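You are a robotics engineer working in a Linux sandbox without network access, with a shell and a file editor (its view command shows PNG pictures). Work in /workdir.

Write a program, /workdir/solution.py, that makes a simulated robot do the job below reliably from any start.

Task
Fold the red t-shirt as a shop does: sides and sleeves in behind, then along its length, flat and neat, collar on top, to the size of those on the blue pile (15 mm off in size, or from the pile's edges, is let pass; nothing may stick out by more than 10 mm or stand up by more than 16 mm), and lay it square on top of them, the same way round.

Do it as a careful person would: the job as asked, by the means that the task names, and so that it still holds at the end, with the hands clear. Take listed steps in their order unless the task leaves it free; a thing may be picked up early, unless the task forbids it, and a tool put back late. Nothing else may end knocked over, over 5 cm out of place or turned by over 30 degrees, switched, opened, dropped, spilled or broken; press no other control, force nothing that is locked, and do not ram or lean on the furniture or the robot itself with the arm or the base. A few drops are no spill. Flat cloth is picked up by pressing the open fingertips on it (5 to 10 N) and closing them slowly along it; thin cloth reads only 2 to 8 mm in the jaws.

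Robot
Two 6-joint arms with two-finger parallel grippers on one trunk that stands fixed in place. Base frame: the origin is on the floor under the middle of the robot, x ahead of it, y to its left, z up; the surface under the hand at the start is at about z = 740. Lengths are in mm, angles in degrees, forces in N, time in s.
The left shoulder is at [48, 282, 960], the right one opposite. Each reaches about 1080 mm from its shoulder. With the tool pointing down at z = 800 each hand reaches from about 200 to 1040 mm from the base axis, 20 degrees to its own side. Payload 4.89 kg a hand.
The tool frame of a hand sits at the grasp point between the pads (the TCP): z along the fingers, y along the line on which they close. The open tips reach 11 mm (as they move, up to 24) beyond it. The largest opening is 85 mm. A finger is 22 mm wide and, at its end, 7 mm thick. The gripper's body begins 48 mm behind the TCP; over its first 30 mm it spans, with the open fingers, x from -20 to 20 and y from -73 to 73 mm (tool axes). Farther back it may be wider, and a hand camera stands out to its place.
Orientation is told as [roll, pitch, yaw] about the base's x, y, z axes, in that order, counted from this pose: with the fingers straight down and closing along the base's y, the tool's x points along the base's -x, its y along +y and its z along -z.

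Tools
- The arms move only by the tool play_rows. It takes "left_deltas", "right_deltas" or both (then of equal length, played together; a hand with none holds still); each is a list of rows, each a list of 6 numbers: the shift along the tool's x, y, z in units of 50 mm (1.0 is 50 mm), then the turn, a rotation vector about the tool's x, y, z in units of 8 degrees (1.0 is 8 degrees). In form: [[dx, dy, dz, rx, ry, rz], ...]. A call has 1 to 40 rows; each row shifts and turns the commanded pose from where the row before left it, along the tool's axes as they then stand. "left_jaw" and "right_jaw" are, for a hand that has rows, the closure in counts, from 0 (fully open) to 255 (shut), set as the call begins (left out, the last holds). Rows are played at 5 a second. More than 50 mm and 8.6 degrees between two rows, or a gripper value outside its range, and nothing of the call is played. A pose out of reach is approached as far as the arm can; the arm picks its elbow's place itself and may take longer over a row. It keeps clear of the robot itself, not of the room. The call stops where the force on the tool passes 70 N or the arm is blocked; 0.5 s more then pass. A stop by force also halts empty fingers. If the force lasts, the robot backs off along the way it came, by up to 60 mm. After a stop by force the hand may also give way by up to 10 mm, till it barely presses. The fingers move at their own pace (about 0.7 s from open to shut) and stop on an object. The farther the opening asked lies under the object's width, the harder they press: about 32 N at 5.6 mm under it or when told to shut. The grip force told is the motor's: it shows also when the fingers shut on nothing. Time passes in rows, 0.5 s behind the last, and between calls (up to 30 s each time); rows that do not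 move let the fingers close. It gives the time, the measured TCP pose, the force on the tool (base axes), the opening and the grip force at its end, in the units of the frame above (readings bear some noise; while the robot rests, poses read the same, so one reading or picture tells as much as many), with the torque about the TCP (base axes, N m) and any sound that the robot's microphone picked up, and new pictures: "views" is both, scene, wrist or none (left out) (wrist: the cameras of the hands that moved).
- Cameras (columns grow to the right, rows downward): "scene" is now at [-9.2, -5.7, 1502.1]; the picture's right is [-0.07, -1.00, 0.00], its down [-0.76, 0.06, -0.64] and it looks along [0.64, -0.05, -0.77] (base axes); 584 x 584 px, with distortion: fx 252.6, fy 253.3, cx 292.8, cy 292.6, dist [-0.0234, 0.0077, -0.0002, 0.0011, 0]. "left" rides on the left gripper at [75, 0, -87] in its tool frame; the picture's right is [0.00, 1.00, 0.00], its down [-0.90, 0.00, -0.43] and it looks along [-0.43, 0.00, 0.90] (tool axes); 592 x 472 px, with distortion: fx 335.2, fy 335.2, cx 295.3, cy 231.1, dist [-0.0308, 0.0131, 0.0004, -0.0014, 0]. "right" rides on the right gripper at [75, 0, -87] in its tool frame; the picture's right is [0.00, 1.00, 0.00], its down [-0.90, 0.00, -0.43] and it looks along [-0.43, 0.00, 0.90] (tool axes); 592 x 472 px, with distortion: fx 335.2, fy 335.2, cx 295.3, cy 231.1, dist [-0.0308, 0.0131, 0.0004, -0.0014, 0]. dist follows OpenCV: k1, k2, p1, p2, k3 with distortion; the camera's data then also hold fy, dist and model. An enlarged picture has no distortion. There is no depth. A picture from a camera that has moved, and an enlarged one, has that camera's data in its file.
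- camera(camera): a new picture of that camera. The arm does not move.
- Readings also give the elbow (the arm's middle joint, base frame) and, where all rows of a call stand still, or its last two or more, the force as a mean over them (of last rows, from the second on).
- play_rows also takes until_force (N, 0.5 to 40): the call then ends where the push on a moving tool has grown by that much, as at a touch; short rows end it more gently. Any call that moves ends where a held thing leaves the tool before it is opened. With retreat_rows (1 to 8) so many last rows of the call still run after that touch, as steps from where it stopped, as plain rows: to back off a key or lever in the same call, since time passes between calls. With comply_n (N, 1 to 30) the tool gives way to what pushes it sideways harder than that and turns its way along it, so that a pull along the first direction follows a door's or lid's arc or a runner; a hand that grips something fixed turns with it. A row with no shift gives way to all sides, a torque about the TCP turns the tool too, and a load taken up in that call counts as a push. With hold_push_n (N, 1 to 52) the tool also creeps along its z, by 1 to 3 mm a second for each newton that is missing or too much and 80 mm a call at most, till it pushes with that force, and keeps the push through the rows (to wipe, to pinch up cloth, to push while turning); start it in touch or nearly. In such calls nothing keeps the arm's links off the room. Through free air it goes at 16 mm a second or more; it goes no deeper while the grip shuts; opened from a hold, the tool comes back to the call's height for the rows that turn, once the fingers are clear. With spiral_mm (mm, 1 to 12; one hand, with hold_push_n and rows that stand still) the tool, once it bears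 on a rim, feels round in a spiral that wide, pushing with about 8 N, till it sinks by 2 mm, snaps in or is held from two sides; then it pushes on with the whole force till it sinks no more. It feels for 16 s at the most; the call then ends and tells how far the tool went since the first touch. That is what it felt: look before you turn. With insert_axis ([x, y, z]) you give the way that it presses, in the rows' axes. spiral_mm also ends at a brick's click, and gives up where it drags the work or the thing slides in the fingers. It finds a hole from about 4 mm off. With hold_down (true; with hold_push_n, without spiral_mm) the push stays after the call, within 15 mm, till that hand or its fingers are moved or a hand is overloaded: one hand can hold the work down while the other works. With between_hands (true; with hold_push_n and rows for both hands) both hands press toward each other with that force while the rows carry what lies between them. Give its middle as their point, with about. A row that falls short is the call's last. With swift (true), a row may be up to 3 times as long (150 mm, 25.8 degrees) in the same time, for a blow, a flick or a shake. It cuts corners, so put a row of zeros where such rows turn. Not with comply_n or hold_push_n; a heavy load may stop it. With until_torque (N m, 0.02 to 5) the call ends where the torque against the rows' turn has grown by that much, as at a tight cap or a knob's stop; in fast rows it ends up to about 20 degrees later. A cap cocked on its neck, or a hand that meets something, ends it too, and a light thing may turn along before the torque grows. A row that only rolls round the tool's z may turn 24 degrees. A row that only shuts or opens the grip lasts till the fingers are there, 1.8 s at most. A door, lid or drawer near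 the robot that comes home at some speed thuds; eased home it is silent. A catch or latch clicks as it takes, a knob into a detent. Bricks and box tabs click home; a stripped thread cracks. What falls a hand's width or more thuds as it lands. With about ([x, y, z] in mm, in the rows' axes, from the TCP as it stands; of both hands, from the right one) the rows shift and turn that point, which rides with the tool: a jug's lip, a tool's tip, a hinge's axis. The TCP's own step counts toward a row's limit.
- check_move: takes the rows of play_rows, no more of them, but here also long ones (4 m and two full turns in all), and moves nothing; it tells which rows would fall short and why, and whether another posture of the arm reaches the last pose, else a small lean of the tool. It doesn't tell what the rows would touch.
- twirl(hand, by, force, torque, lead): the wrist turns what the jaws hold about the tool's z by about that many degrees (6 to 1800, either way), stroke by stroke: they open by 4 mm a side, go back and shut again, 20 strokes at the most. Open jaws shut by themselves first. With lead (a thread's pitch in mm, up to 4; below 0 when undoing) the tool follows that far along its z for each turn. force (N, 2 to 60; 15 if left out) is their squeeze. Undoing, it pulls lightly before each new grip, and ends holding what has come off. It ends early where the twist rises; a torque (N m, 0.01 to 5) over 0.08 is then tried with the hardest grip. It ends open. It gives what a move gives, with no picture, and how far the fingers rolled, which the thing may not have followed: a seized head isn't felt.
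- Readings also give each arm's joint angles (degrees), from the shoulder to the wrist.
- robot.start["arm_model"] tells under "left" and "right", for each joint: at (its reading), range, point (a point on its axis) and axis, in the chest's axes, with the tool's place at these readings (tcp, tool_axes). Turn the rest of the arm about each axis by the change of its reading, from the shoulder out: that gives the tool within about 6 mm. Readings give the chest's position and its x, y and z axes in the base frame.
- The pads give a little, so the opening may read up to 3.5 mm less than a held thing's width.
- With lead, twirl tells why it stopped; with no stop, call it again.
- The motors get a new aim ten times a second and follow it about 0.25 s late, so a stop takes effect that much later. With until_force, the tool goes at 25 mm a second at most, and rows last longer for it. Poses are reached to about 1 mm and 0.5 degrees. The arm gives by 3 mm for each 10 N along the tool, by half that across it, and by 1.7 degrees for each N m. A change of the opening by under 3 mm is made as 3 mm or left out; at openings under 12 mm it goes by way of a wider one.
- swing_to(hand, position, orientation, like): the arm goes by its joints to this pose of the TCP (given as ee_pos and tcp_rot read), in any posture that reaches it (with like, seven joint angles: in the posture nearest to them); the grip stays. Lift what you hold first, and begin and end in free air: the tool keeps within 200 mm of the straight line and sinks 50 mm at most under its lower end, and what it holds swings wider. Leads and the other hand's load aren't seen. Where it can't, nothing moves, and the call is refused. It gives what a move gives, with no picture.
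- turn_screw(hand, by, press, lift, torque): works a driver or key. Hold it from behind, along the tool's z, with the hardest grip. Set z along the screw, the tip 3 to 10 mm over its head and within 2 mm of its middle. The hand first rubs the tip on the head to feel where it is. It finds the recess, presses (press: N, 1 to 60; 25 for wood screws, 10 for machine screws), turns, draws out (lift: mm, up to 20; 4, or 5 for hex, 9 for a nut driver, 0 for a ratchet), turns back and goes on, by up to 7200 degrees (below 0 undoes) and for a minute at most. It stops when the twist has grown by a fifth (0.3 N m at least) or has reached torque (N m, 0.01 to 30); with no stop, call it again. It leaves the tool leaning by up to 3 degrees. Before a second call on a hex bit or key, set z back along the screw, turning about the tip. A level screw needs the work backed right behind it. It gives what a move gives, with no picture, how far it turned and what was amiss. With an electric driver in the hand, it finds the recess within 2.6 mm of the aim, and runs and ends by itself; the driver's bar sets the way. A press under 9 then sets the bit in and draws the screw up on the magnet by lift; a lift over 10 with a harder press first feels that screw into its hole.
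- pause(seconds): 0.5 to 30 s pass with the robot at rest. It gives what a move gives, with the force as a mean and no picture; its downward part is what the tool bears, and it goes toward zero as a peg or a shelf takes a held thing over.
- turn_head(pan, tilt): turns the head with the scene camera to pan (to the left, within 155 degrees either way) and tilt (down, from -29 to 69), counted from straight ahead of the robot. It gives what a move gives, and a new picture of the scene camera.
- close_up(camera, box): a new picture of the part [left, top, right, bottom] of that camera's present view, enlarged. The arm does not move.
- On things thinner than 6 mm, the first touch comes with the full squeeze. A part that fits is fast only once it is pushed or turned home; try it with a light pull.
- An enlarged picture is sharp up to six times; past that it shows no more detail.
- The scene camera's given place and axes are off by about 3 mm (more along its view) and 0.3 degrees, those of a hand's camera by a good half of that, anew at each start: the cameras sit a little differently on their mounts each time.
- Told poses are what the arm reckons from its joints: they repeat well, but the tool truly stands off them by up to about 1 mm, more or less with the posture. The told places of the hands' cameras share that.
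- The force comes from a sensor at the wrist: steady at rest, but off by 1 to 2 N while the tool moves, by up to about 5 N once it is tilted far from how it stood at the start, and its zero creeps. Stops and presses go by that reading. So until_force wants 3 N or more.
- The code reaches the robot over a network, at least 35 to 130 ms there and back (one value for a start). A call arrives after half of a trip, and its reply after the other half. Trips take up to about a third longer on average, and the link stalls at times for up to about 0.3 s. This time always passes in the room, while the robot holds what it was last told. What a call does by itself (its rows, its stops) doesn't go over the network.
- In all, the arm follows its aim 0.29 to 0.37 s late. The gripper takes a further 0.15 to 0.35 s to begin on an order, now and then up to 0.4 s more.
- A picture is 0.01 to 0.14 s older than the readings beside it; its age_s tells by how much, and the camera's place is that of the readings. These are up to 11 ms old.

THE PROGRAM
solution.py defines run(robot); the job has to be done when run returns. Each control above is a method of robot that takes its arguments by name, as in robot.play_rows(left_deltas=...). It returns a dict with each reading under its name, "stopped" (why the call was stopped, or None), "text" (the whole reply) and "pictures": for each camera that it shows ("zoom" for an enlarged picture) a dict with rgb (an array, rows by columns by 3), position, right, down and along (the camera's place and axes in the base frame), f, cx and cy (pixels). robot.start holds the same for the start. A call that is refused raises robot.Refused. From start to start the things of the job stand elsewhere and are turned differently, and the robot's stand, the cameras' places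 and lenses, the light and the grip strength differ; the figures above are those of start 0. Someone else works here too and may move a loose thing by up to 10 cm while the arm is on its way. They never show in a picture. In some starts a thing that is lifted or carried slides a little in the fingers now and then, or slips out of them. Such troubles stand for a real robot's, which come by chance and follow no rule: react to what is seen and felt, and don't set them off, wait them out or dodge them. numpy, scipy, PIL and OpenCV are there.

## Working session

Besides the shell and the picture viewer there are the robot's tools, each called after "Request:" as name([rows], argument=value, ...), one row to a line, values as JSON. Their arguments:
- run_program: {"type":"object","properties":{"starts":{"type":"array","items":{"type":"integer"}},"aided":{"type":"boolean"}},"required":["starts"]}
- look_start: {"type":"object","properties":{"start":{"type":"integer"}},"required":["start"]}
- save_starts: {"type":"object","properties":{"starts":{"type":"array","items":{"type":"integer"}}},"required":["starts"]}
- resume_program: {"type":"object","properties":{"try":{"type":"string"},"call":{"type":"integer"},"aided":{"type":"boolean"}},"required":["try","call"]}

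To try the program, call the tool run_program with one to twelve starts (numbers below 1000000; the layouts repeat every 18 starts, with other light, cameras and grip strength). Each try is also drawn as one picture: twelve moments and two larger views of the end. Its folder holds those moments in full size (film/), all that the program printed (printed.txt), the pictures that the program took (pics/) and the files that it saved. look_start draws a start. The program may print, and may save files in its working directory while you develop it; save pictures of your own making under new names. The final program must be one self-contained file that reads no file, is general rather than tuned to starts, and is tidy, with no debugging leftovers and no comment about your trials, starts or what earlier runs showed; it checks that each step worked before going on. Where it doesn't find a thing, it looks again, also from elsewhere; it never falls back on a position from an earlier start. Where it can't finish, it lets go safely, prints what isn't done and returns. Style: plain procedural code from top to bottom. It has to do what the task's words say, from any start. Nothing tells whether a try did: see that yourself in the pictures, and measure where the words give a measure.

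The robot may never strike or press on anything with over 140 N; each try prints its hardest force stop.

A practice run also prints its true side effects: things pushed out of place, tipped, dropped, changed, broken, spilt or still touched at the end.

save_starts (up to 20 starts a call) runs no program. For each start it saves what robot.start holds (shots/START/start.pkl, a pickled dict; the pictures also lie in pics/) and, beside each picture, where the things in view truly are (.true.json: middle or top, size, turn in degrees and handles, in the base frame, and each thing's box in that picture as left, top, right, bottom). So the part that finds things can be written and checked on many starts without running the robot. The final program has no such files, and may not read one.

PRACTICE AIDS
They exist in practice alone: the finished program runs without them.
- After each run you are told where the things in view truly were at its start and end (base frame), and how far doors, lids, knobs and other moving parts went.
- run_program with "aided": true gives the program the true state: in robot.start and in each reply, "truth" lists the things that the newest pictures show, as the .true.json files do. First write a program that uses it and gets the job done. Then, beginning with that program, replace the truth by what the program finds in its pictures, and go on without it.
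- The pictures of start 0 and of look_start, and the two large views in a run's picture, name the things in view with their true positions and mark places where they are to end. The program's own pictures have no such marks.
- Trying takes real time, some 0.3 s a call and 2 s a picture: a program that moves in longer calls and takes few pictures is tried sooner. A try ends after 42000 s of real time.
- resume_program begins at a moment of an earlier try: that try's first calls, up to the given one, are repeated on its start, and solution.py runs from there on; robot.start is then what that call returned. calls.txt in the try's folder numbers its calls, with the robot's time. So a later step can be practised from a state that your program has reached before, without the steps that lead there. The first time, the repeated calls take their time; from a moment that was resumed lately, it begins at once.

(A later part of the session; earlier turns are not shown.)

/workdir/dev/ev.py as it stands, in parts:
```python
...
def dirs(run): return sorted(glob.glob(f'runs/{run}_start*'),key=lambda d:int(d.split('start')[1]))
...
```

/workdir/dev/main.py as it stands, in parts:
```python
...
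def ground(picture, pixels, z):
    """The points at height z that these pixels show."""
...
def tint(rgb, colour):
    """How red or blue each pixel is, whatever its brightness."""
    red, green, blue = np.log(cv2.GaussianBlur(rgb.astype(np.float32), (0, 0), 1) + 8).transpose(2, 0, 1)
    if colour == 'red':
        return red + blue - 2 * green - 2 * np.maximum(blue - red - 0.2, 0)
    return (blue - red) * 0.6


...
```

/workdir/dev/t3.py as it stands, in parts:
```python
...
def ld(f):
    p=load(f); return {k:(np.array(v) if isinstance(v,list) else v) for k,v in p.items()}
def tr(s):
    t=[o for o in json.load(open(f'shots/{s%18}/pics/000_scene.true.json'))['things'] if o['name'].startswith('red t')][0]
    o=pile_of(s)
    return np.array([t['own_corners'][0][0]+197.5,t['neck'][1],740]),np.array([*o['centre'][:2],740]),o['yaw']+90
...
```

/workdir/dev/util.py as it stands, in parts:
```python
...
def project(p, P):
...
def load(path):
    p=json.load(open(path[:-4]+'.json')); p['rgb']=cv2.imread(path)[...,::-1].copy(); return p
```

View /workdir/runs/005_start9/film.png

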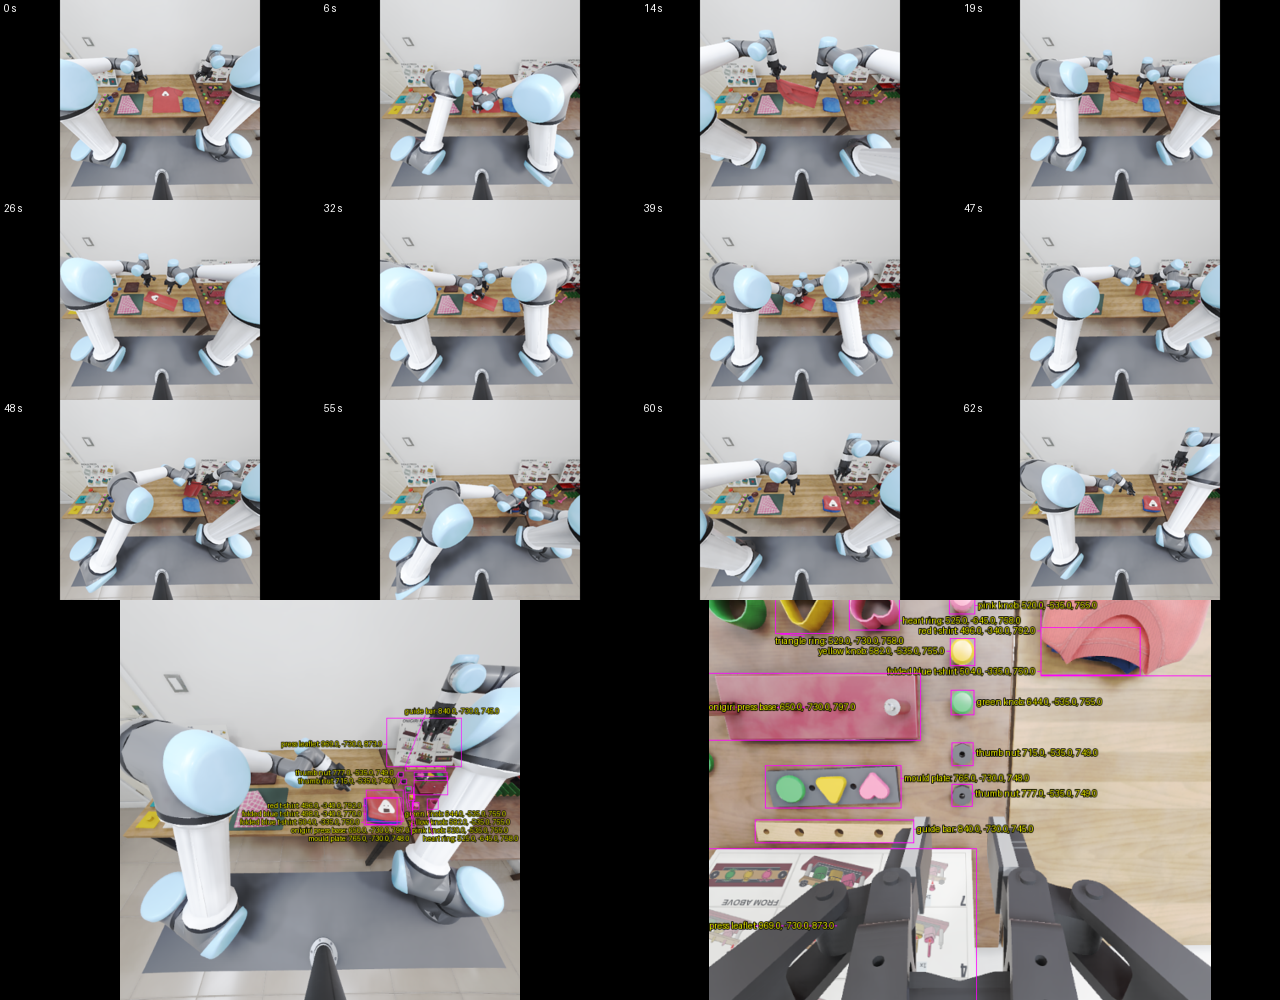

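```bash
cd /workdir; cat dev/t3.py dev/t4.py dev/fake.py dev/mk.py dev/ev.py dev/crop.py dev/util.py dev/final_top.py; cat runs/005_start9/printed.txt | head -30; grep -v TRUTH runs/005_start9/log.txt | cut -c1-220
```

```text
import sys,glob,json,pickle; sys.path.insert(0,'dev')
from util import *
from final_top import pile_of,rect
from ev import truth,dirs
g={}; exec(open('dev/main.py').read(),g); globals().update({k:v for k,v in g.items() if k[0]!='_'})
def ld(f):
    p=load(f); return {k:(np.array(v) if isinstance(v,list) else v) for k,v in p.items()}
def tr(s):
    t=[o for o in json.load(open(f'shots/{s%18}/pics/000_scene.true.json'))['things'] if o['name'].startswith('red t')][0]
    o=pile_of(s)
    return np.array([t['own_corners'][0][0]+197.5,t['neck'][1],740]),np.array([*o['centre'][:2],740]),o['yaw']+90
def show(b,C,h): return 'None' if b is None else '%5.1f %5.1f %5.1f L%5.1f W%5.1f'%(*in_frame(b.centre,C,h),b.heading-h,b.length,b.width)
if __name__=='__main__':
  for f in sorted(glob.glob('shots/*/start.pkl'),key=lambda f:int(f.split('/')[1])):
    s=int(f.split('/')[1]); reading.update(pickle.load(open(f,'rb'))); C,P,psi=tr(s)
    r=scene_outline('red',742); b=scene_outline('blue',765)
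    print(s,'shirt',show(fit_box(r,mirror_heading(r),(.05,.5)),C,0),'| pile',show(fit_box(b,0,(.15,.75)),P,psi),mirror_heading(b)-psi)
  for d in dirs('005'):
    s=int(d.split('start')[1]); C,P,psi=tr(s)
    reading['pictures']={h:ld(f'{d}/my_hover1_{h}.png') for h in HANDS}
    sh=fit_box(shirt_outline(743),0,(.02,.5))
    u,v=in_frame(sh.points,C,0)
    reading['pictures']={h:ld(f'{d}/my_survey_{h}.png') for h in HANDS}
    b=hand_outline('right','blue',772)
    print(s,'shirt',show(sh,C,0),'sh %.1f reach %.1f'%(u[abs(v-90)<3].max()+197.5,v.max()),'| pile',show(fit_box(b,0,(.25,.8)),P,psi),mirror_heading(b)-psi)
from t3 import *
ims=[]
for d in dirs('005'):
    s=int(d.split('start')[1]); C,P,psi=tr(s)
    p=ld(f'{d}/my_survey_right.png'); reading['pictures']={'right':p}
    b=hand_outline('right','blue',772)
    idx=tint(p['rgb'],'blue'); red=tint(p['rgb'],'red')
    print(s,'blue in %.2f out %.2f | red idx on blue %.2f wood %.2f red %.2f'%(idx[110,295],idx[110,392],red[110,295],red[110,392],red[110,450]),p['rgb'][110,295],p['rgb'][110,392],p['rgb'][110,450])
    S=1.6
    im=rect(p,P,np.radians(psi),-125,125,-125,125,772,S)
    u,v=in_frame(b,P,psi)
    for a,c in zip(u,v):
        if abs(a)<124 and abs(c)<124: im[int((125-a)*S),int((125-c)*S)]=(255,0,0)
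    cv2.rectangle(im,(int((125-90)*S),int((125-99.5)*S)),(int((125+90)*S),int((125+99.5)*S)),(0,0,0),1); ims.append(im)
cv2.imwrite('dev/t.png',np.vstack([np.hstack(ims[i:i+4]) for i in range(0,12,4)])[...,::-1])
# kinematic dry run of solution.py: reach and arm-to-arm clearance, no cloth
import sys, pickle, json, numpy as np, importlib.util, io, contextlib
sys.path.insert(0,'/workdir/dev')
from kin import *
class Fake:
    class Refused(Exception): pass
    def __init__(s,i):
        s.start=pickle.load(open(f'/workdir/shots/{i}/start.pkl','rb'))
        s.start['truth']=json.load(open(f'/workdir/shots/{i}/pics/000_scene.true.json'))['things']
        s.r=dict(s.start); s.n=0; s.log=[]; s.rows=0
        s.p={h:np.array(s.r[h+'_ee_pos']) for h in ('left','right')}; s.R={h:axes(*s.r[h+'_tcp_rot']) for h in s.p}
        s.q={h:ik(h,s.p[h],s.R[h])[0] for h in s.p}
    def play_rows(s,**k):
        s.n+=1; n=len(k.get('left_deltas') or k.get('right_deltas')); worst=[0,999,'']; s.rows+=n
        assert n<=40
        for i in range(n):
            mv=False
            for h in s.p:
                if h+'_deltas' in k:
                    r=np.array(k[h+'_deltas'][i]); assert np.linalg.norm(r[:3])<=1.0001 and np.linalg.norm(r[3:])<=1.07
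                    if not r.any(): continue
                    mv=True
                    s.p[h]=s.p[h]+s.R[h]@r[:3]*50; s.R[h]=s.R[h]@Rot.from_rotvec(np.radians(r[3:]*8)).as_matrix()
                    s.q[h],e=ik(h,s.p[h],s.R[h],s.q[h]); worst[0]=max(worst[0],e)
            if mv:
                c=clearance(s.q['left'],s.q['right'])
                if c[0]<worst[1]: worst[1:]=c[0],c[1]+'/'+c[2]
        if worst[0]>1 or worst[1]<10: s.log.append('call %d err %.0f clr %.0f %s'%(s.n,*worst))
        s.r=dict(s.r)
        for h in s.p:
            s.r[h+'_ee_pos']=list(s.p[h].round(1)); s.r[h+'_tcp_rot']=list(Rot.from_matrix(s.R[h]@DOWN).as_euler('xyz',degrees=True).round(2))
        return s.r
    def close_up(s,**k):
        s.n+=1; return s.r
if __name__=='__main__':
    for i in map(int,sys.argv[1:]):
        src=open('/workdir/solution.py').read().replace('o = ((oh + os_) / 2,) * 2','o=(-28,-28)')
        g={}; exec(src,g); f=Fake(i); g['keep']=g['log']=lambda *a:None
        with contextlib.redirect_stdout(io.StringIO()): g['run'](f)
        print(i,f.rows,f.log)
import pickle,sys,glob,os
ids={}
for f in glob.glob('/workdir/shots/*/start.pkl'):
    s=pickle.load(open(f,'rb')); ids[tuple(s['left_ee_pos'])]=int(f.split('/')[-2])
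src=''.join(open('/workdir/dev/'+f).read()+'\n' for f in sys.argv[1:])
open('/workdir/solution.py','w').write('IDS = %r\n'%ids+src)
# ev.py run tag cam z : top-down pictures in the true pile frame
import sys,glob,json,os; sys.path.insert(0,'dev')
from util import *
from final_top import rect,pile_of
def truth(d,tag,name='red'):
    o=None
    for l in open(d+'/log.txt'):
        if l.startswith('TRUTH '+tag+' '):
            t=json.loads(l.split(' ',2)[2])
            if t['name'].startswith(name): o=t
    return o
def dirs(run): return sorted(glob.glob(f'runs/{run}_start*'),key=lambda d:int(d.split('start')[1]))
if __name__=='__main__':
    run,tag,z=sys.argv[1],sys.argv[2],float(sys.argv[3]); ims=[]; S=1.7
    for d in dirs(run):
        s=int(d.split('start')[1]); o=pile_of(s)
        if not os.path.exists(f'{d}/my_{tag}.png'): continue
        p=load(f'{d}/my_{tag}.png')
        im=rect(p,o['centre'],np.radians(o['yaw']+90),-125,125,-125,125,z,S)
        for m,c in ((0,(0,0,0)),(10,(255,255,255))):
            cv2.rectangle(im,(int((125-90-m)*S),int((125-99.5-m)*S)),(int((125+90+m)*S),int((125+99.5+m)*S)),c,1)
        t=truth(d,tag.rsplit('_',1)[0])
        cv2.putText(im,str(s)+(' top %d'%(t['top_z']-781) if t else ''),(3,18),0,0.6,(0,0,0),2); ims.append(im)
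    while len(ims)%4: ims.append(ims[0]*0)
    cv2.imwrite('dev/t.png',np.vstack([np.hstack(ims[i:i+4]) for i in range(0,len(ims),4)])[...,::-1])
# crop.py run tag cols width x0 y0 x1 y1 [starts]
import sys,glob,cv2,numpy as np,os
run,tag,cols,w=sys.argv[1],sys.argv[2],int(sys.argv[3]),int(sys.argv[4]); x0,y0,x1,y1=map(int,sys.argv[5:9])
ds=sorted(glob.glob(f'runs/{run}_start*'),key=lambda d:int(d.split('start')[1]))
if len(sys.argv)>9: ds=[f'runs/{run}_start{s}' for s in sys.argv[9:]]
ims=[]
for d in ds:
  for t in tag.split(','):
    if not os.path.exists(f'{d}/my_{t}.png'): continue
    im=cv2.imread(f'{d}/my_{t}.png')[y0:y1,x0:x1]
    im=cv2.resize(im,(w,int((y1-y0)*w/(x1-x0))),interpolation=cv2.INTER_CUBIC if w>x1-x0 else cv2.INTER_AREA)
    lab=d.split('start')[1]+(' '+t if ',' in tag else '')
    cv2.putText(im,lab,(3,16),0,0.55,(255,255,255),3); cv2.putText(im,lab,(3,16),0,0.55,(0,0,0),1); ims.append(im)
while len(ims)%cols: ims.append(ims[0]*0)
cv2.imwrite('dev/m1.png',np.vstack([np.hstack(ims[i:i+cols]) for i in range(0,len(ims),cols)]))
import numpy as np, cv2, json, pickle
def project(p, P):
    P=np.asarray(P,float)
    d=P-np.asarray(p['position'])
    z=d@np.asarray(p['along']); x=d@np.asarray(p['right'])/z; y=d@np.asarray(p['down'])/z
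    k=p.get('dist')
    if k is not None:
        r2=x*x+y*y; g=1+k[0]*r2+k[1]*r2*r2+k[4]*r2**3
        x,y=x*g+2*k[2]*x*y+k[3]*(r2+2*x*x), y*g+k[2]*(r2+2*y*y)+2*k[3]*x*y
    return np.stack([p['cx']+p['f']*x, p['cy']+p.get('fy',p['f'])*y],-1)
def top(p,x0,x1,y0,y1,z=742,s=1.0,grid=True):
    xs=np.arange(x1,x0,-1/s); ys=np.arange(y1,y0,-1/s)
    X,Y=np.meshgrid(xs,ys,indexing='ij')
    uv=project(p,np.stack([X,Y,np.full_like(X,z)],-1)).astype(np.float32)
    im=cv2.remap(p['rgb'],uv[...,0],uv[...,1],cv2.INTER_CUBIC)
    if grid:
        for x in range(int(np.ceil(x0/50))*50,int(x1),50):
            r=min(int((x1-x)*s),im.shape[0]-1); im[r,::4]=0; cv2.putText(im,str(x),(0,r),0,0.4,(0,0,0),1)
        for y in range(int(np.ceil(y0/50))*50+50*(y0%50==0),int(y1),50):
            c=int((y1-y)*s); im[::4,c]=0; cv2.putText(im,str(y),(c,12),0,0.4,(0,0,0),1)
    return im
def load(path):
    p=json.load(open(path[:-4]+'.json')); p['rgb']=cv2.imread(path)[...,::-1].copy(); return p
import sys,glob,json; sys.path.insert(0,'dev')
from util import *
def rect(p,C,psi,a0,a1,b0,b1,z,s=1.5):
    A=np.array([np.cos(psi),np.sin(psi)]);B=np.array([-A[1],A[0]])
    a,b=np.meshgrid(np.arange(a1,a0,-1/s),np.arange(b1,b0,-1/s),indexing='ij')
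    P=np.dstack([C[0]+a*A[0]+b*B[0],C[1]+a*A[1]+b*B[1],np.full_like(a,z)])
    uv=project(p,P).astype(np.float32)
    return cv2.remap(p['rgb'],uv[...,0],uv[...,1],cv2.INTER_LINEAR)
def pile_of(s):
    t=json.load(open(f'shots/{s%18}/pics/000_scene.true.json'))['things']
    return max((o for o in t if o['name'].startswith('folded blue')),key=lambda o:o['centre'][2])
if __name__=='__main__':
    run,kind,idx=sys.argv[1],sys.argv[2],int(sys.argv[3]); ims=[]
    for d in sorted(glob.glob(f'runs/{run}_start*'),key=lambda d:int(d.split('start')[1])):
        s=int(d.split('start')[1]); o=pile_of(s)
        p=load(sorted(glob.glob(f'{d}/pics/*_{kind}.png'))[idx])
        im=rect(p,o['centre'],np.radians(o['yaw']+90),-135,135,-135,135,float(sys.argv[4]) if len(sys.argv)>4 else 795)
        for m,c in ((0,(0,0,0)),(10,(255,255,255))):
            cv2.rectangle(im,(int((135-90-m)*1.5),int((135-99.5-m)*1.5)),(int((135+90+m)*1.5),int((135+99.5+m)*1.5)),c,1)
        cv2.putText(im,str(s),(3,18),0,0.6,(0,0,0),2); ims.append(im)
    while len(ims)%4: ims.append(ims[0]*0)
    cv2.imwrite('dev/t.png',np.vstack([np.hstack(ims[i:i+4]) for i in range(0,len(ims),4)])[...,::-1])
variant 9 (25, 62, 15, 0, 0, 'wipe')
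survey     t=2.2 real=8 stop=None l [657.5, 64.8, 994.4] [0.0, -4.9, 0.1] F[0.7, 0.6, -0.4] o33.7 | r [559.8, -340.3, 1064.3] [0.1, 8.2, 0.0] F[0.4, 0.1, 0.0] o34.3
hover1     t=4.4 real=15 stop=None l [746.2, 4.1, 923.6] [-0.2, -10.1, -0.2] F[0.1, 0.8, -0.9] o33.7 | r [445.4, -45.1, 933.7] [-0.1, -0.2, -0.1] F[0.1, 0.3, 0.9] o34.3
go         t=6.0 real=37 stop=None l [764.7, 27.3, 770.9] [0.3, 0.2, 0.1] F[1.1, -0.4, -0.2] o33.7 | r [426.1, 26.0, 771.4] [0.0, -0.1, -0.1] F[-0.5, 0.2, -0.1] o34.3
still      t=7.6 real=113 stop=None l [764.3, 26.9, 765.0] [0.2, 0.1, 0.0] F[-1.9, 1.7, 9.3] o34.3 | r [426.4, 26.6, 765.5] [0.1, -0.2, -0.1] F[-1.3, -0.3, 9.2] o34.3
pinch1     t=9.4 real=243 stop=None l [764.9, 26.6, 766.2] [0.0, 0.0, 0.0] F[-0.4, 0.0, 7.4] o3.5 | r [427.1, 26.5, 766.7] [0.2, 0.1, -0.1] F[0.7, 1.2, 7.5] o4.0
lift1      t=10.6 real=344 stop=None l [766.1, 26.6, 810.3] [0.2, 0.1, 0.0] F[-0.9, 0.3, -0.4] o3.5 | r [423.5, 25.3, 811.2] [-0.3, -0.3, 0.2] F[1.0, 0.7, -0.3] o4.0
hang1      t=13.8 real=521 stop=None l [554.3, 184.2, 1088.9] [-0.3, 0.0, 64.9] F[0.7, -0.6, -0.6] o3.3 | r [411.6, -124.9, 1088.8] [0.3, -0.1, 64.9] F[-0.2, 1.7, 0.1] o4.0
flap       t=17.4 real=692 stop=None l [808.2, 68.9, 858.2] [0.2, 0.0, 65.3] F[-0.2, 0.3, 0.3] o3.3 | r [664.8, -242.9, 858.9] [-0.2, 0.2, 65.3] F[-0.6, 1.2, 0.4] o4.0
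offsets hem, sleeve -19.78348070611699 -23.060765210996763 along -191.9442758948119 107.23991402180883
upright    t=19.1 real=763 stop=None l [728.0, 104.6, 921.9] [0.0, -0.2, 64.7] F[0.5, 0.3, 0.0] o3.3 | r [584.4, -205.4, 922.9] [0.2, -0.1, 64.9] F[-0.1, 0.7, -0.1] o4.0
laid1      t=22.4 real=895 stop=None l [559.9, 182.1, 771.2] [-35.1, 0.1, 65.2] F[1.3, 0.7, -0.3] o3.3 | r [415.8, -126.5, 770.7] [-35.1, -0.2, 64.9] F[-1.6, -0.1, 0.6] o3.5
still      t=23.8 real=946 stop=None l [559.8, 182.2, 771.1] [-35.1, 0.1, 65.2] F[1.5, 1.3, -0.6] o20.5 | r [415.7, -126.3, 770.6] [-35.1, -0.2, 65.0] F[-2.1, -0.3, 0.6] o19.6
go         t=26.1 real=977 stop=None l [631.9, 125.3, 933.7] [0.2, 0.1, 65.1] F[0.6, -0.3, -0.7] o20.5 | r [529.8, -91.8, 933.7] [0.1, 0.2, 65.0] F[-0.9, 0.1, -0.2] o19.6
strip      t=27.7 real=984 stop=None l [631.8, 125.5, 933.7] [0.3, 0.1, 65.1] F[0.5, -0.1, -0.9] o62.0 | r [529.7, -91.6, 933.8] [0.1, 0.2, 65.0] F[-0.7, 0.1, -0.2] o62.7
strip 0.8193374806958301 0.5063891527530794 65.58134175847947 168.66024290723158 395.3847550861592 -4.747124751850672
go         t=31.1 real=998 stop=None l [532.9, 131.2, 913.2] [0.0, -0.2, -24.4] F[0.9, 0.1, -0.5] o62.0 | r [622.3, -107.7, 914.2] [0.1, -0.1, 155.6] F[-0.7, -0.1, 0.5] o62.7
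hover2     t=32.5 real=1005 stop=None l [516.1, 21.5, 863.8] [0.1, -0.1, -24.3] F[0.2, 0.0, -0.5] o62.0 | r [624.6, -27.5, 863.9] [0.1, -0.1, 155.6] F[-1.2, -0.3, 0.1] o62.7
go         t=33.7 real=1025 stop=None l [518.2, 22.3, 773.7] [0.0, -0.2, -24.8] F[1.2, 0.9, -0.2] o62.0 | r [625.5, -27.4, 773.1] [-0.2, -0.5, 155.6] F[0.0, 0.2, -0.3] o62.7
press2     t=35.3 real=1108 stop=None l [517.8, 21.5, 763.5] [0.0, -0.3, -24.8] F[1.0, 0.6, 1.4] o62.0 | r [625.5, -27.2, 763.3] [-0.2, -0.4, 155.6] F[-0.7, 0.4, 2.2] o62.7
pinch2     t=38.9 real=1362 stop=None l [517.8, 21.7, 768.4] [0.0, -0.6, -24.8] F[1.5, 0.8, 7.8] o7.9 | r [625.3, -26.4, 768.8] [-0.4, -0.2, 155.7] F[0.0, 0.3, 6.2] o7.7
lift2      t=40.1 real=1449 stop=None l [516.6, 22.8, 820.7] [-0.2, -0.1, -24.3] F[1.0, -0.4, -0.5] o7.7 | r [624.8, -27.8, 820.5] [0.1, -0.6, 155.4] F[-0.4, 0.7, -0.4] o7.7
hang2      t=41.9 real=1543 stop=None l [511.1, 22.9, 973.6] [0.2, -15.3, -24.3] F[2.1, -0.7, -0.9] o7.7 | r [630.3, -29.3, 973.4] [0.1, -15.1, 155.3] F[-1.3, 1.3, -0.9] o7.3
via        t=47.0 real=1815 stop=None l [631.0, -191.5, 976.4] [25.7, -13.9, -104.7] F[0.7, -0.8, -0.7] o7.3 | r [615.8, -321.8, 975.4] [-25.7, -13.8, 88.8] F[-1.3, 1.4, -0.3] o7.3
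far        t=48.5 real=1887 stop=None l [617.9, -290.3, 976.0] [25.7, -13.8, -104.7] F[0.2, -0.3, -0.6] o7.3 | r [599.8, -420.1, 976.1] [-25.8, -13.8, 88.5] F[-1.0, 1.7, -0.2] o7.3
laid2      t=51.7 real=2103 stop=None l [431.8, -270.6, 817.4] [20.3, -0.1, -98.0] F[0.9, 0.9, -0.2] o7.7 | r [415.3, -389.4, 819.1] [-20.2, -0.5, 82.3] F[-0.5, 0.4, 0.8] o7.3
opened     t=53.2 real=2191 stop=None l [431.8, -270.7, 817.3] [20.3, -0.1, -98.0] F[1.0, 2.0, -1.1] o26.4 | r [415.2, -389.3, 818.0] [-20.2, -0.5, 82.3] F[-1.3, -0.3, 0.6] o26.4
go         t=54.8 real=2253 stop=None l [389.1, -264.3, 829.7] [8.2, -0.6, -97.9] F[1.2, 1.0, -0.9] o26.4 | r [372.2, -382.3, 830.7] [-8.0, -0.1, 82.2] F[-0.8, -0.5, 0.1] o26.4
off        t=56.4 real=2260 stop=None l [467.2, -276.1, 955.0] [-0.1, -0.4, -98.3] F[0.3, 0.1, -0.4] o26.4 | r [450.5, -393.8, 953.8] [0.2, -0.4, 81.7] F[-0.3, 0.1, -0.3] o26.4
top        t=60.0 real=2274 stop=None l [466.6, 54.8, 1005.7] [0.0, -0.5, -98.3] F[0.4, 0.3, -0.1] o26.4 | r [560.1, -340.1, 1065.2] [-0.1, 8.1, -0.1] F[0.3, -0.1, 0.0] o26.4
side       t=62.0 real=2283 stop=None l [527.5, -126.4, 920.9] [-0.5, -44.3, -97.8] F[1.0, 1.9, 0.8] o26.4 | r [710.6, -539.2, 1064.2] [0.1, 8.2, 0.0] F[0.0, 1.0, -1.0] o26.4
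```

```bash
cd /workdir; python3 dev/ev.py 005 top_right 796; python3 dev/crop.py 005 side_left 3 480 100 120 500 330 9 10 6 3 1 11; grep "TRUTH top" runs/005_start9/log.txt | cut -c1-900; cat runs/005_start9/printed.txt | cut -c1-600; ls runs/005_start9
```

```text
TRUTH top {"name": "red t-shirt", "centre": [496.0, -340.0, 792.0], "corners": [[402.0, -410.0, 785.0], [573.0, -441.0, 789.0], [595.0, -271.0, 795.0], [423.0, -245.0, 802.0]], "top_z": 811.0, "own_corners": [[591.0, -313.0, 795.0], [583.0, -368.0, 790.0], [544.0, -343.0, 787.0], [526.0, -377.0, 796.0]], "lies_open": 0.29, "neck": [591.0, -358.0, 790.0]}
TRUTH top {"name": "folded blue t-shirt", "centre": [498.0, -340.0, 770.0], "size": [180.0, 199.0, 20.0], "yaw": -98.0, "tilt": 0, "foot_top_z": [760.0, 781.0]}
TRUTH top {"name": "folded blue t-shirt", "centre": [504.0, -335.0, 750.0], "size": [180.0, 199.0, 20.0], "yaw": -100.0, "tilt": 0, "foot_top_z": [740.0, 760.0]}
calls.txt
film
film.png
log.txt
my_far_left.json
my_far_left.png
my_far_right.json
my_far_right.png
my_far_scene.json
my_far_scene.png
my_final_zoom.json
my_final_zoom.png
my_flap_left.json
my_flap_left.png
my_flap_right.json
my_flap_right.png
my_flap_zoom.json
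my_flap_zoom.png
my_hang2_left.json
my_hang2_left.png
my_hang2_right.json
my_hang2_right.png
my_hang2_zoom.json
my_hang2_zoom.png
my_hover1_left.json
my_hover1_left.png
my_hover1_right.json
my_hover1_right.png
my_hover2_left.json
my_hover2_left.png
my_hover2_right.json
my_hover2_right.png
my_laid1_left.json
my_laid1_left.png
my_laid1_right.json
my_laid1_right.png
my_laid2_left.json
my_laid2_left.png
my_laid2_right.json
my_laid2_right.png
my_lift1_left.json
my_lift1_left.png
my_lift1_right.json
my_lift1_right.png
my_off_left.json
my_off_left.png
my_off_right.json
my_off_right.png
my_opened_left.json
my_opened_left.png
my_opened_right.json
my_opened_right.png
my_pinch2_left.json
my_pinch2_left.png
my_pinch2_right.json
my_pinch2_right.png
my_side_left.json
my_side_left.png
my_side_right.json
my_side_right.png
my_start_zoom.json
my_start_zoom.png
my_strip_left.json
my_strip_left.png
my_strip_right.json
my_strip_right.png
my_strip_zoom.json
my_strip_zoom.png
my_survey_left.json
my_survey_left.png
my_survey_right.json
my_survey_right.png
my_top_left.json
my_top_left.png
my_top_right.json
my_top_right.png
my_upright_left.json
my_upright_left.png
my_upright_right.json
my_upright_right.png
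my_via_left.json
my_via_left.png
my_via_right.json
my_via_right.png
pics
printed.txt
solution.py
```

View /workdir/dev/t.png

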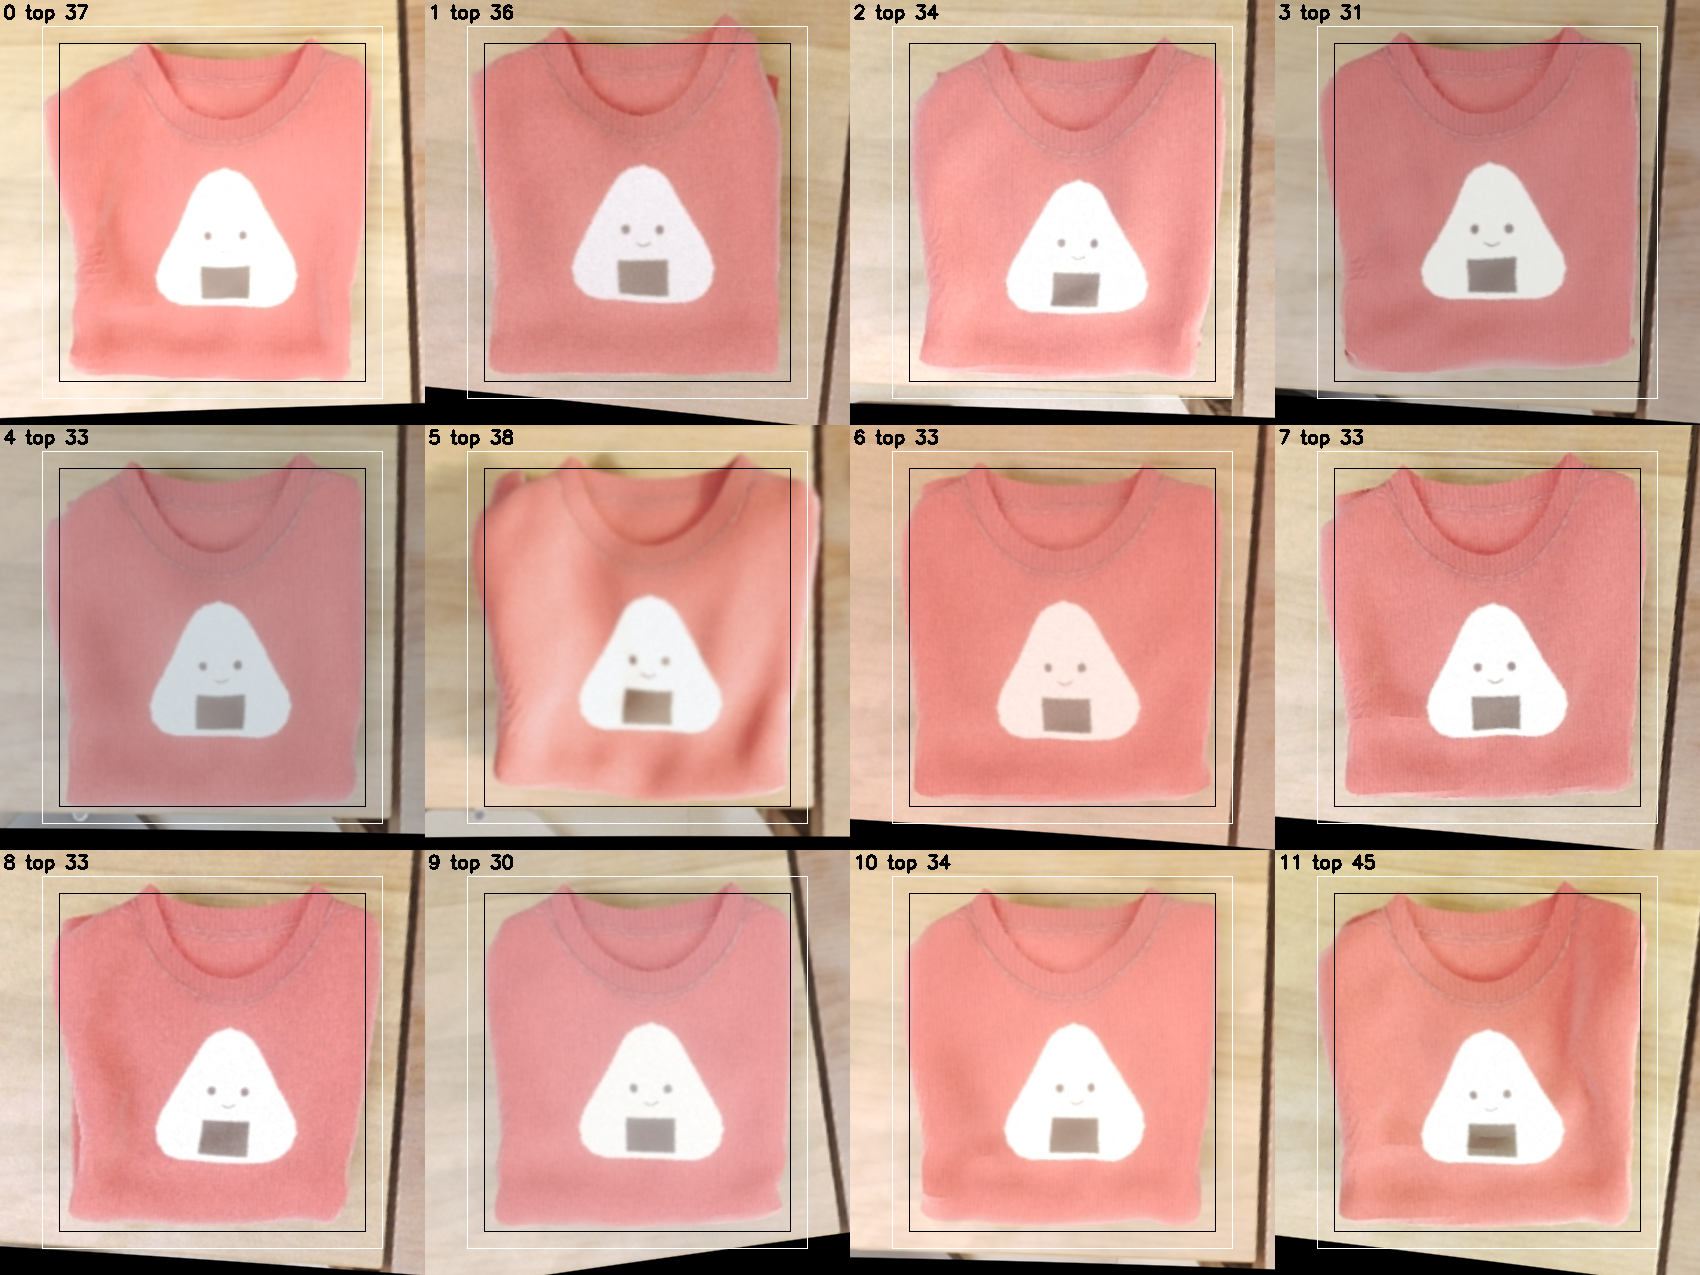

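View /workdir/dev/m1.png

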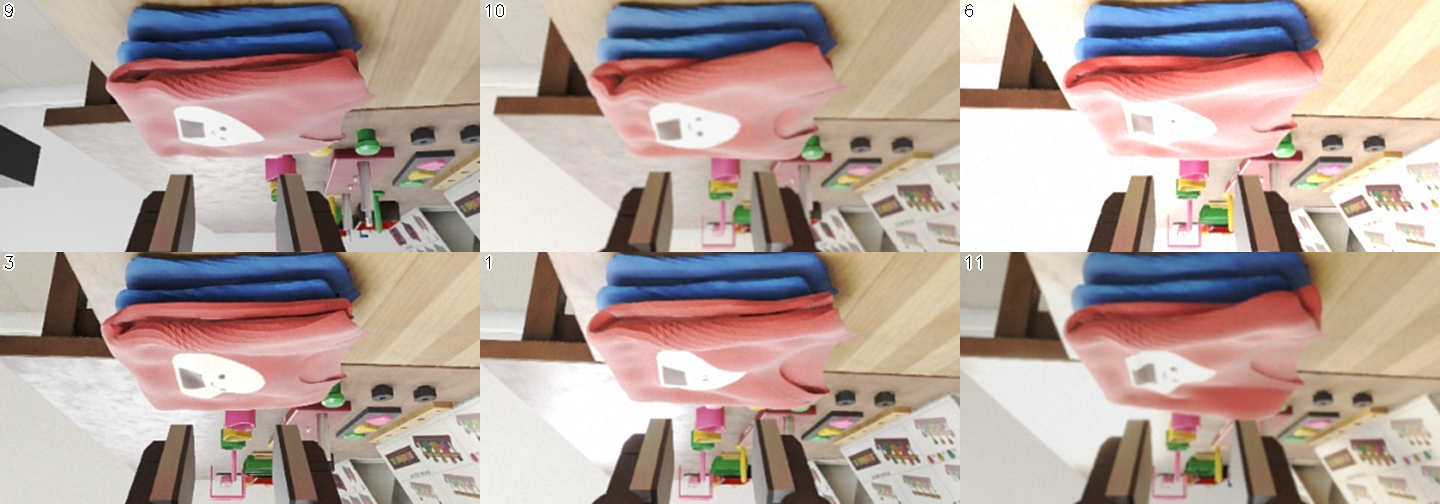

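```bash
cd /workdir; python3 dev/crop.py 005 flap_right,hover2_left,far_right,far_left,far_scene 5 360 0 0 584 472 9 10 2
```

```text
(no output)
```

View /workdir/dev/m1.png

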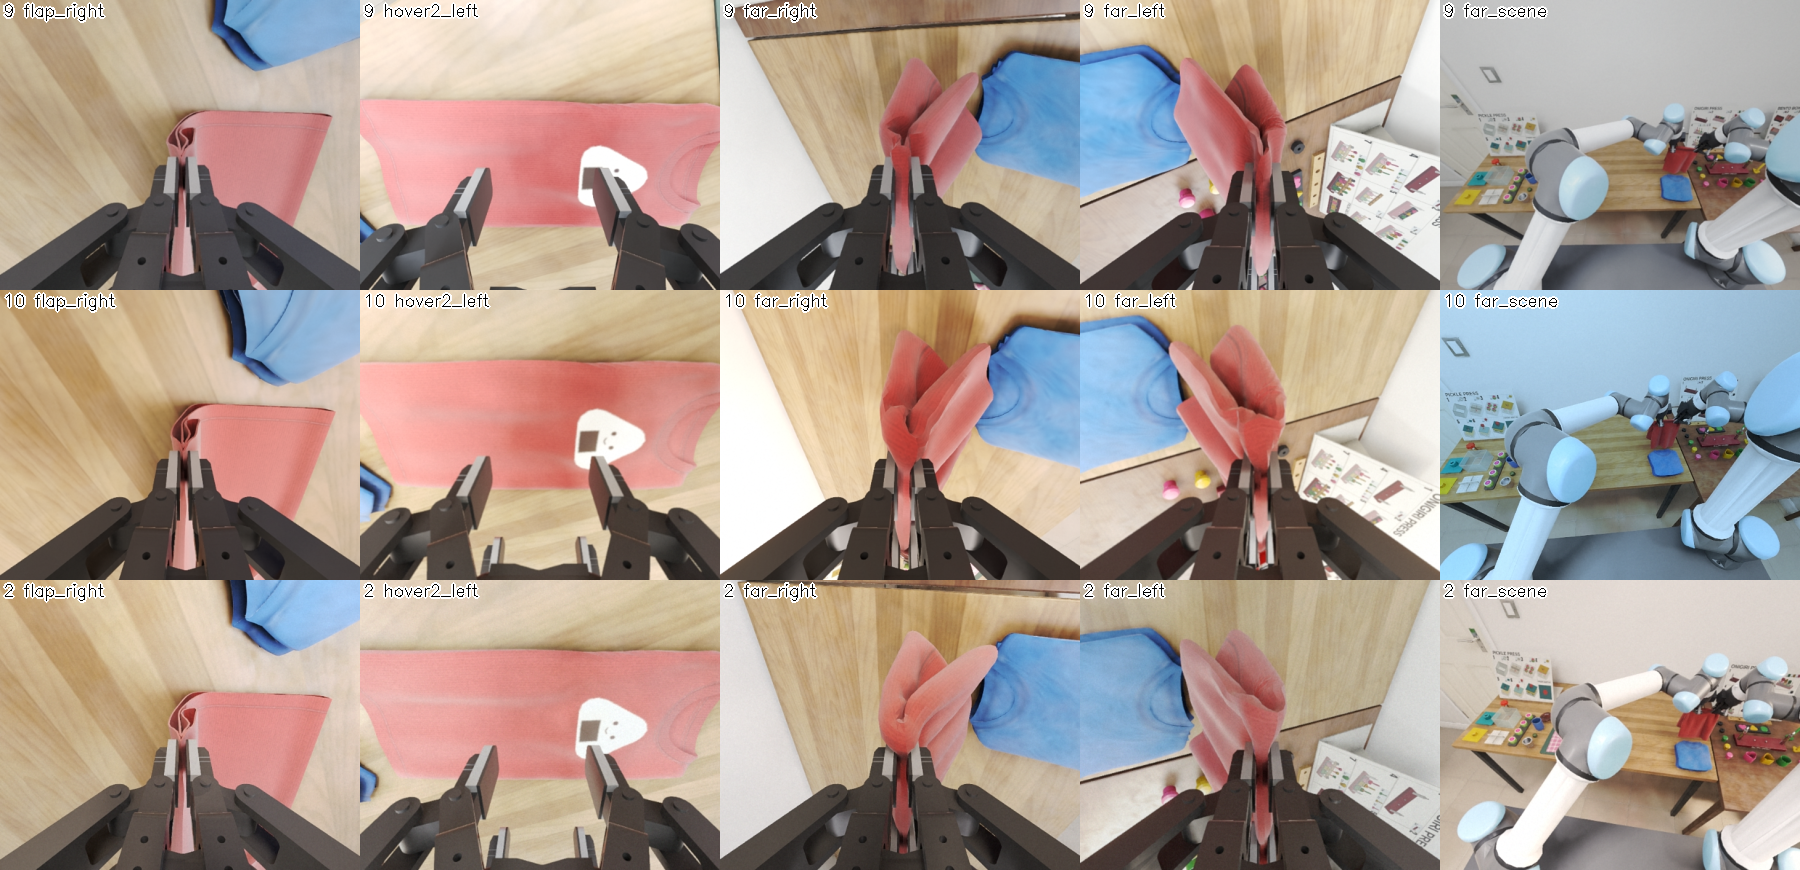

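```bash
cd /workdir; cat > dev/t5.py <<'EOF'
from t3 import *
# index statistics: blue on the pile / next to it, in wrist and scene pictures
for f in sorted(glob.glob('shots/*/start.pkl'),key=lambda f:int(f.split('/')[1])):
    s=int(f.split('/')[1]); st=pickle.load(open(f,'rb')); C,P,psi=tr(s); p=st['pictures']['scene']
    size=p['rgb'].shape[:2]
    x,y,_=ground(p,np.argwhere(np.ones(size))[:,::-1],750).T
    clear=((x > 290) & (x < 1050) & (y > -600) & (y < 520)).reshape(size)
    o=[]
    for col,Q in (('blue',P+[0,0,41]),('red',C+[-120,0,0])):
        idx=tint(p['rgb'],col); c,r=project(p,Q).astype(int)
        o.append('%s in %.2f p15 %.2f p50 %.2f p85 %.2f'%(col,np.median(idx[r-8:r+8,c-8:c+8]),*np.percentile(idx[clear],[15,50,85])))
    print(s,*o)
for d in dirs('005'):
    s=int(d.split('start')[1]); C,P,psi=tr(s); o=[]
    for col,Q,tag in (('blue',P+[0,0,41],'survey_right'),('red',C+[-160,0,0],'hover1_right'),('red',C+[110,100,0],'hover1_left')):
        p=ld(f'{d}/my_{tag}.png')
        idx=tint(p['rgb'],col); c,r=project(p,Q).astype(int)
        o.append('%s in %.2f p5 %.2f p15 %.2f p50 %.2f |'%(col,np.median(idx[r-8:r+8,c-8:c+8]),*np.percentile(idx[:250],[5,15,50])))
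    print(s,*o)
EOF
cd dev; sed -i 's#^import sys,glob,json,pickle; sys.path.insert(0,.dev.)#import sys,glob,json,pickle; sys.path.insert(0,"dev")#' t3.py; cd ..; python3 dev/t5.py
```

```text
0 blue in 0.47 p15 -0.45 p50 -0.34 p85 -0.10 red in 0.74 p15 -0.23 p50 -0.02 p85 0.51
1 blue in 0.50 p15 -0.42 p50 -0.28 p85 -0.12 red in 0.60 p15 -0.23 p50 -0.03 p85 0.29
2 blue in 0.35 p15 -0.42 p50 -0.31 p85 -0.12 red in 0.56 p15 -0.18 p50 -0.02 p85 0.34
3 blue in 0.47 p15 -0.43 p50 -0.32 p85 -0.10 red in 0.78 p15 -0.19 p50 -0.00 p85 0.53
4 blue in 0.46 p15 -0.40 p50 -0.30 p85 -0.08 red in 0.63 p15 -0.19 p50 0.02 p85 0.43
5 blue in 0.23 p15 -0.37 p50 -0.30 p85 -0.09 red in 0.36 p15 -0.22 p50 -0.04 p85 0.32
6 blue in 0.43 p15 -0.41 p50 -0.29 p85 -0.09 red in 0.62 p15 -0.21 p50 -0.03 p85 0.39
7 blue in 0.50 p15 -0.41 p50 -0.31 p85 -0.11 red in 0.67 p15 -0.22 p50 -0.01 p85 0.33
8 blue in 0.46 p15 -0.45 p50 -0.34 p85 -0.16 red in 0.71 p15 -0.18 p50 0.03 p85 0.39
9 blue in 0.50 p15 -0.36 p50 -0.26 p85 -0.05 red in 0.71 p15 -0.18 p50 -0.02 p85 0.46
10 blue in 0.62 p15 -0.22 p50 -0.11 p85 0.10 red in 0.55 p15 -0.30 p50 -0.13 p85 0.28
11 blue in 0.42 p15 -0.48 p50 -0.35 p85 -0.14 red in 0.55 p15 -0.27 p50 -0.09 p85 0.39
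12 blue in 0.24 p15 -0.44 p50 -0.33 p85 -0.12 red in 0.70 p15 -0.18 p50 -0.05 p85 0.46
13 blue in 0.45 p15 -0.48 p50 -0.37 p85 -0.11 red in 0.66 p15 -0.25 p50 -0.04 p85 0.52
14 blue in 0.38 p15 -0.42 p50 -0.31 p85 -0.11 red in 0.46 p15 -0.25 p50 -0.06 p85 0.34
15 blue in 0.48 p15 -0.42 p50 -0.33 p85 -0.09 red in 0.66 p15 -0.24 p50 -0.02 p85 0.48
16 blue in 0.48 p15 -0.44 p50 -0.32 p85 -0.07 red in 0.64 p15 -0.25 p50 -0.05 p85 0.55
17 blue in 0.39 p15 -0.41 p50 -0.29 p85 -0.12 red in 0.52 p15 -0.23 p50 -0.02 p85 0.30
0 blue in 0.27 p5 -0.32 p15 -0.28 p50 -0.18 | red in 0.43 p5 -0.37 p15 -0.11 p50 -0.02 | red in 0.47 p5 -0.12 p15 -0.11 p50 0.36 |
1 blue in 0.25 p5 -0.33 p15 -0.28 p50 -0.18 | red in 0.42 p5 -0.48 p15 -0.07 p50 0.02 | red in 0.39 p5 -0.14 p15 -0.12 p50 0.33 |
2 blue in 0.27 p5 -0.26 p15 -0.24 p50 -0.12 | red in 0.41 p5 -0.36 p15 -0.09 p50 0.00 | red in 0.46 p5 -0.14 p15 -0.13 p50 0.36 |
3 blue in 0.30 p5 -0.28 p15 -0.26 p50 -0.13 | red in 0.46 p5 -0.21 p15 -0.09 p50 -0.02 | red in 0.47 p5 -0.13 p15 -0.11 p50 0.37 |
4 blue in 0.29 p5 -0.21 p15 -0.19 p50 -0.10 | red in 0.41 p5 -0.47 p15 -0.09 p50 -0.01 | red in 0.48 p5 -0.13 p15 -0.12 p50 0.38 |
5 blue in 0.23 p5 -0.31 p15 -0.29 p50 -0.17 | red in 0.32 p5 -0.35 p15 -0.15 p50 -0.03 | red in 0.39 p5 -0.17 p15 -0.15 p50 0.26 |
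6 blue in 0.19 p5 -0.34 p15 -0.32 p50 -0.21 | red in 0.45 p5 -0.13 p15 -0.03 p50 0.04 | red in 0.49 p5 -0.12 p15 -0.11 p50 0.38 |
7 blue in 0.29 p5 -0.29 p15 -0.27 p50 -0.17 | red in 0.44 p5 -0.24 p15 -0.10 p50 -0.02 | red in 0.51 p5 -0.12 p15 -0.11 p50 0.39 |
8 blue in 0.30 p5 -0.28 p15 -0.25 p50 -0.16 | red in 0.50 p5 -0.64 p15 -0.07 p50 0.01 | red in 0.53 p5 -0.13 p15 -0.12 p50 0.38 |
9 blue in 0.28 p5 -0.24 p15 -0.22 p50 -0.11 | red in 0.42 p5 -0.19 p15 -0.07 p50 -0.01 | red in 0.61 p5 -0.12 p15 -0.10 p50 0.43 |
10 blue in 0.23 p5 -0.32 p15 -0.29 p50 -0.19 | red in 0.41 p5 -0.43 p15 -0.09 p50 -0.01 | red in 0.41 p5 -0.15 p15 -0.14 p50 0.32 |
11 blue in 0.29 p5 -0.33 p15 -0.30 p50 -0.16 | red in 0.34 p5 -0.66 p15 -0.17 p50 -0.06 | red in 0.47 p5 -0.22 p15 -0.19 p50 0.34 |
```

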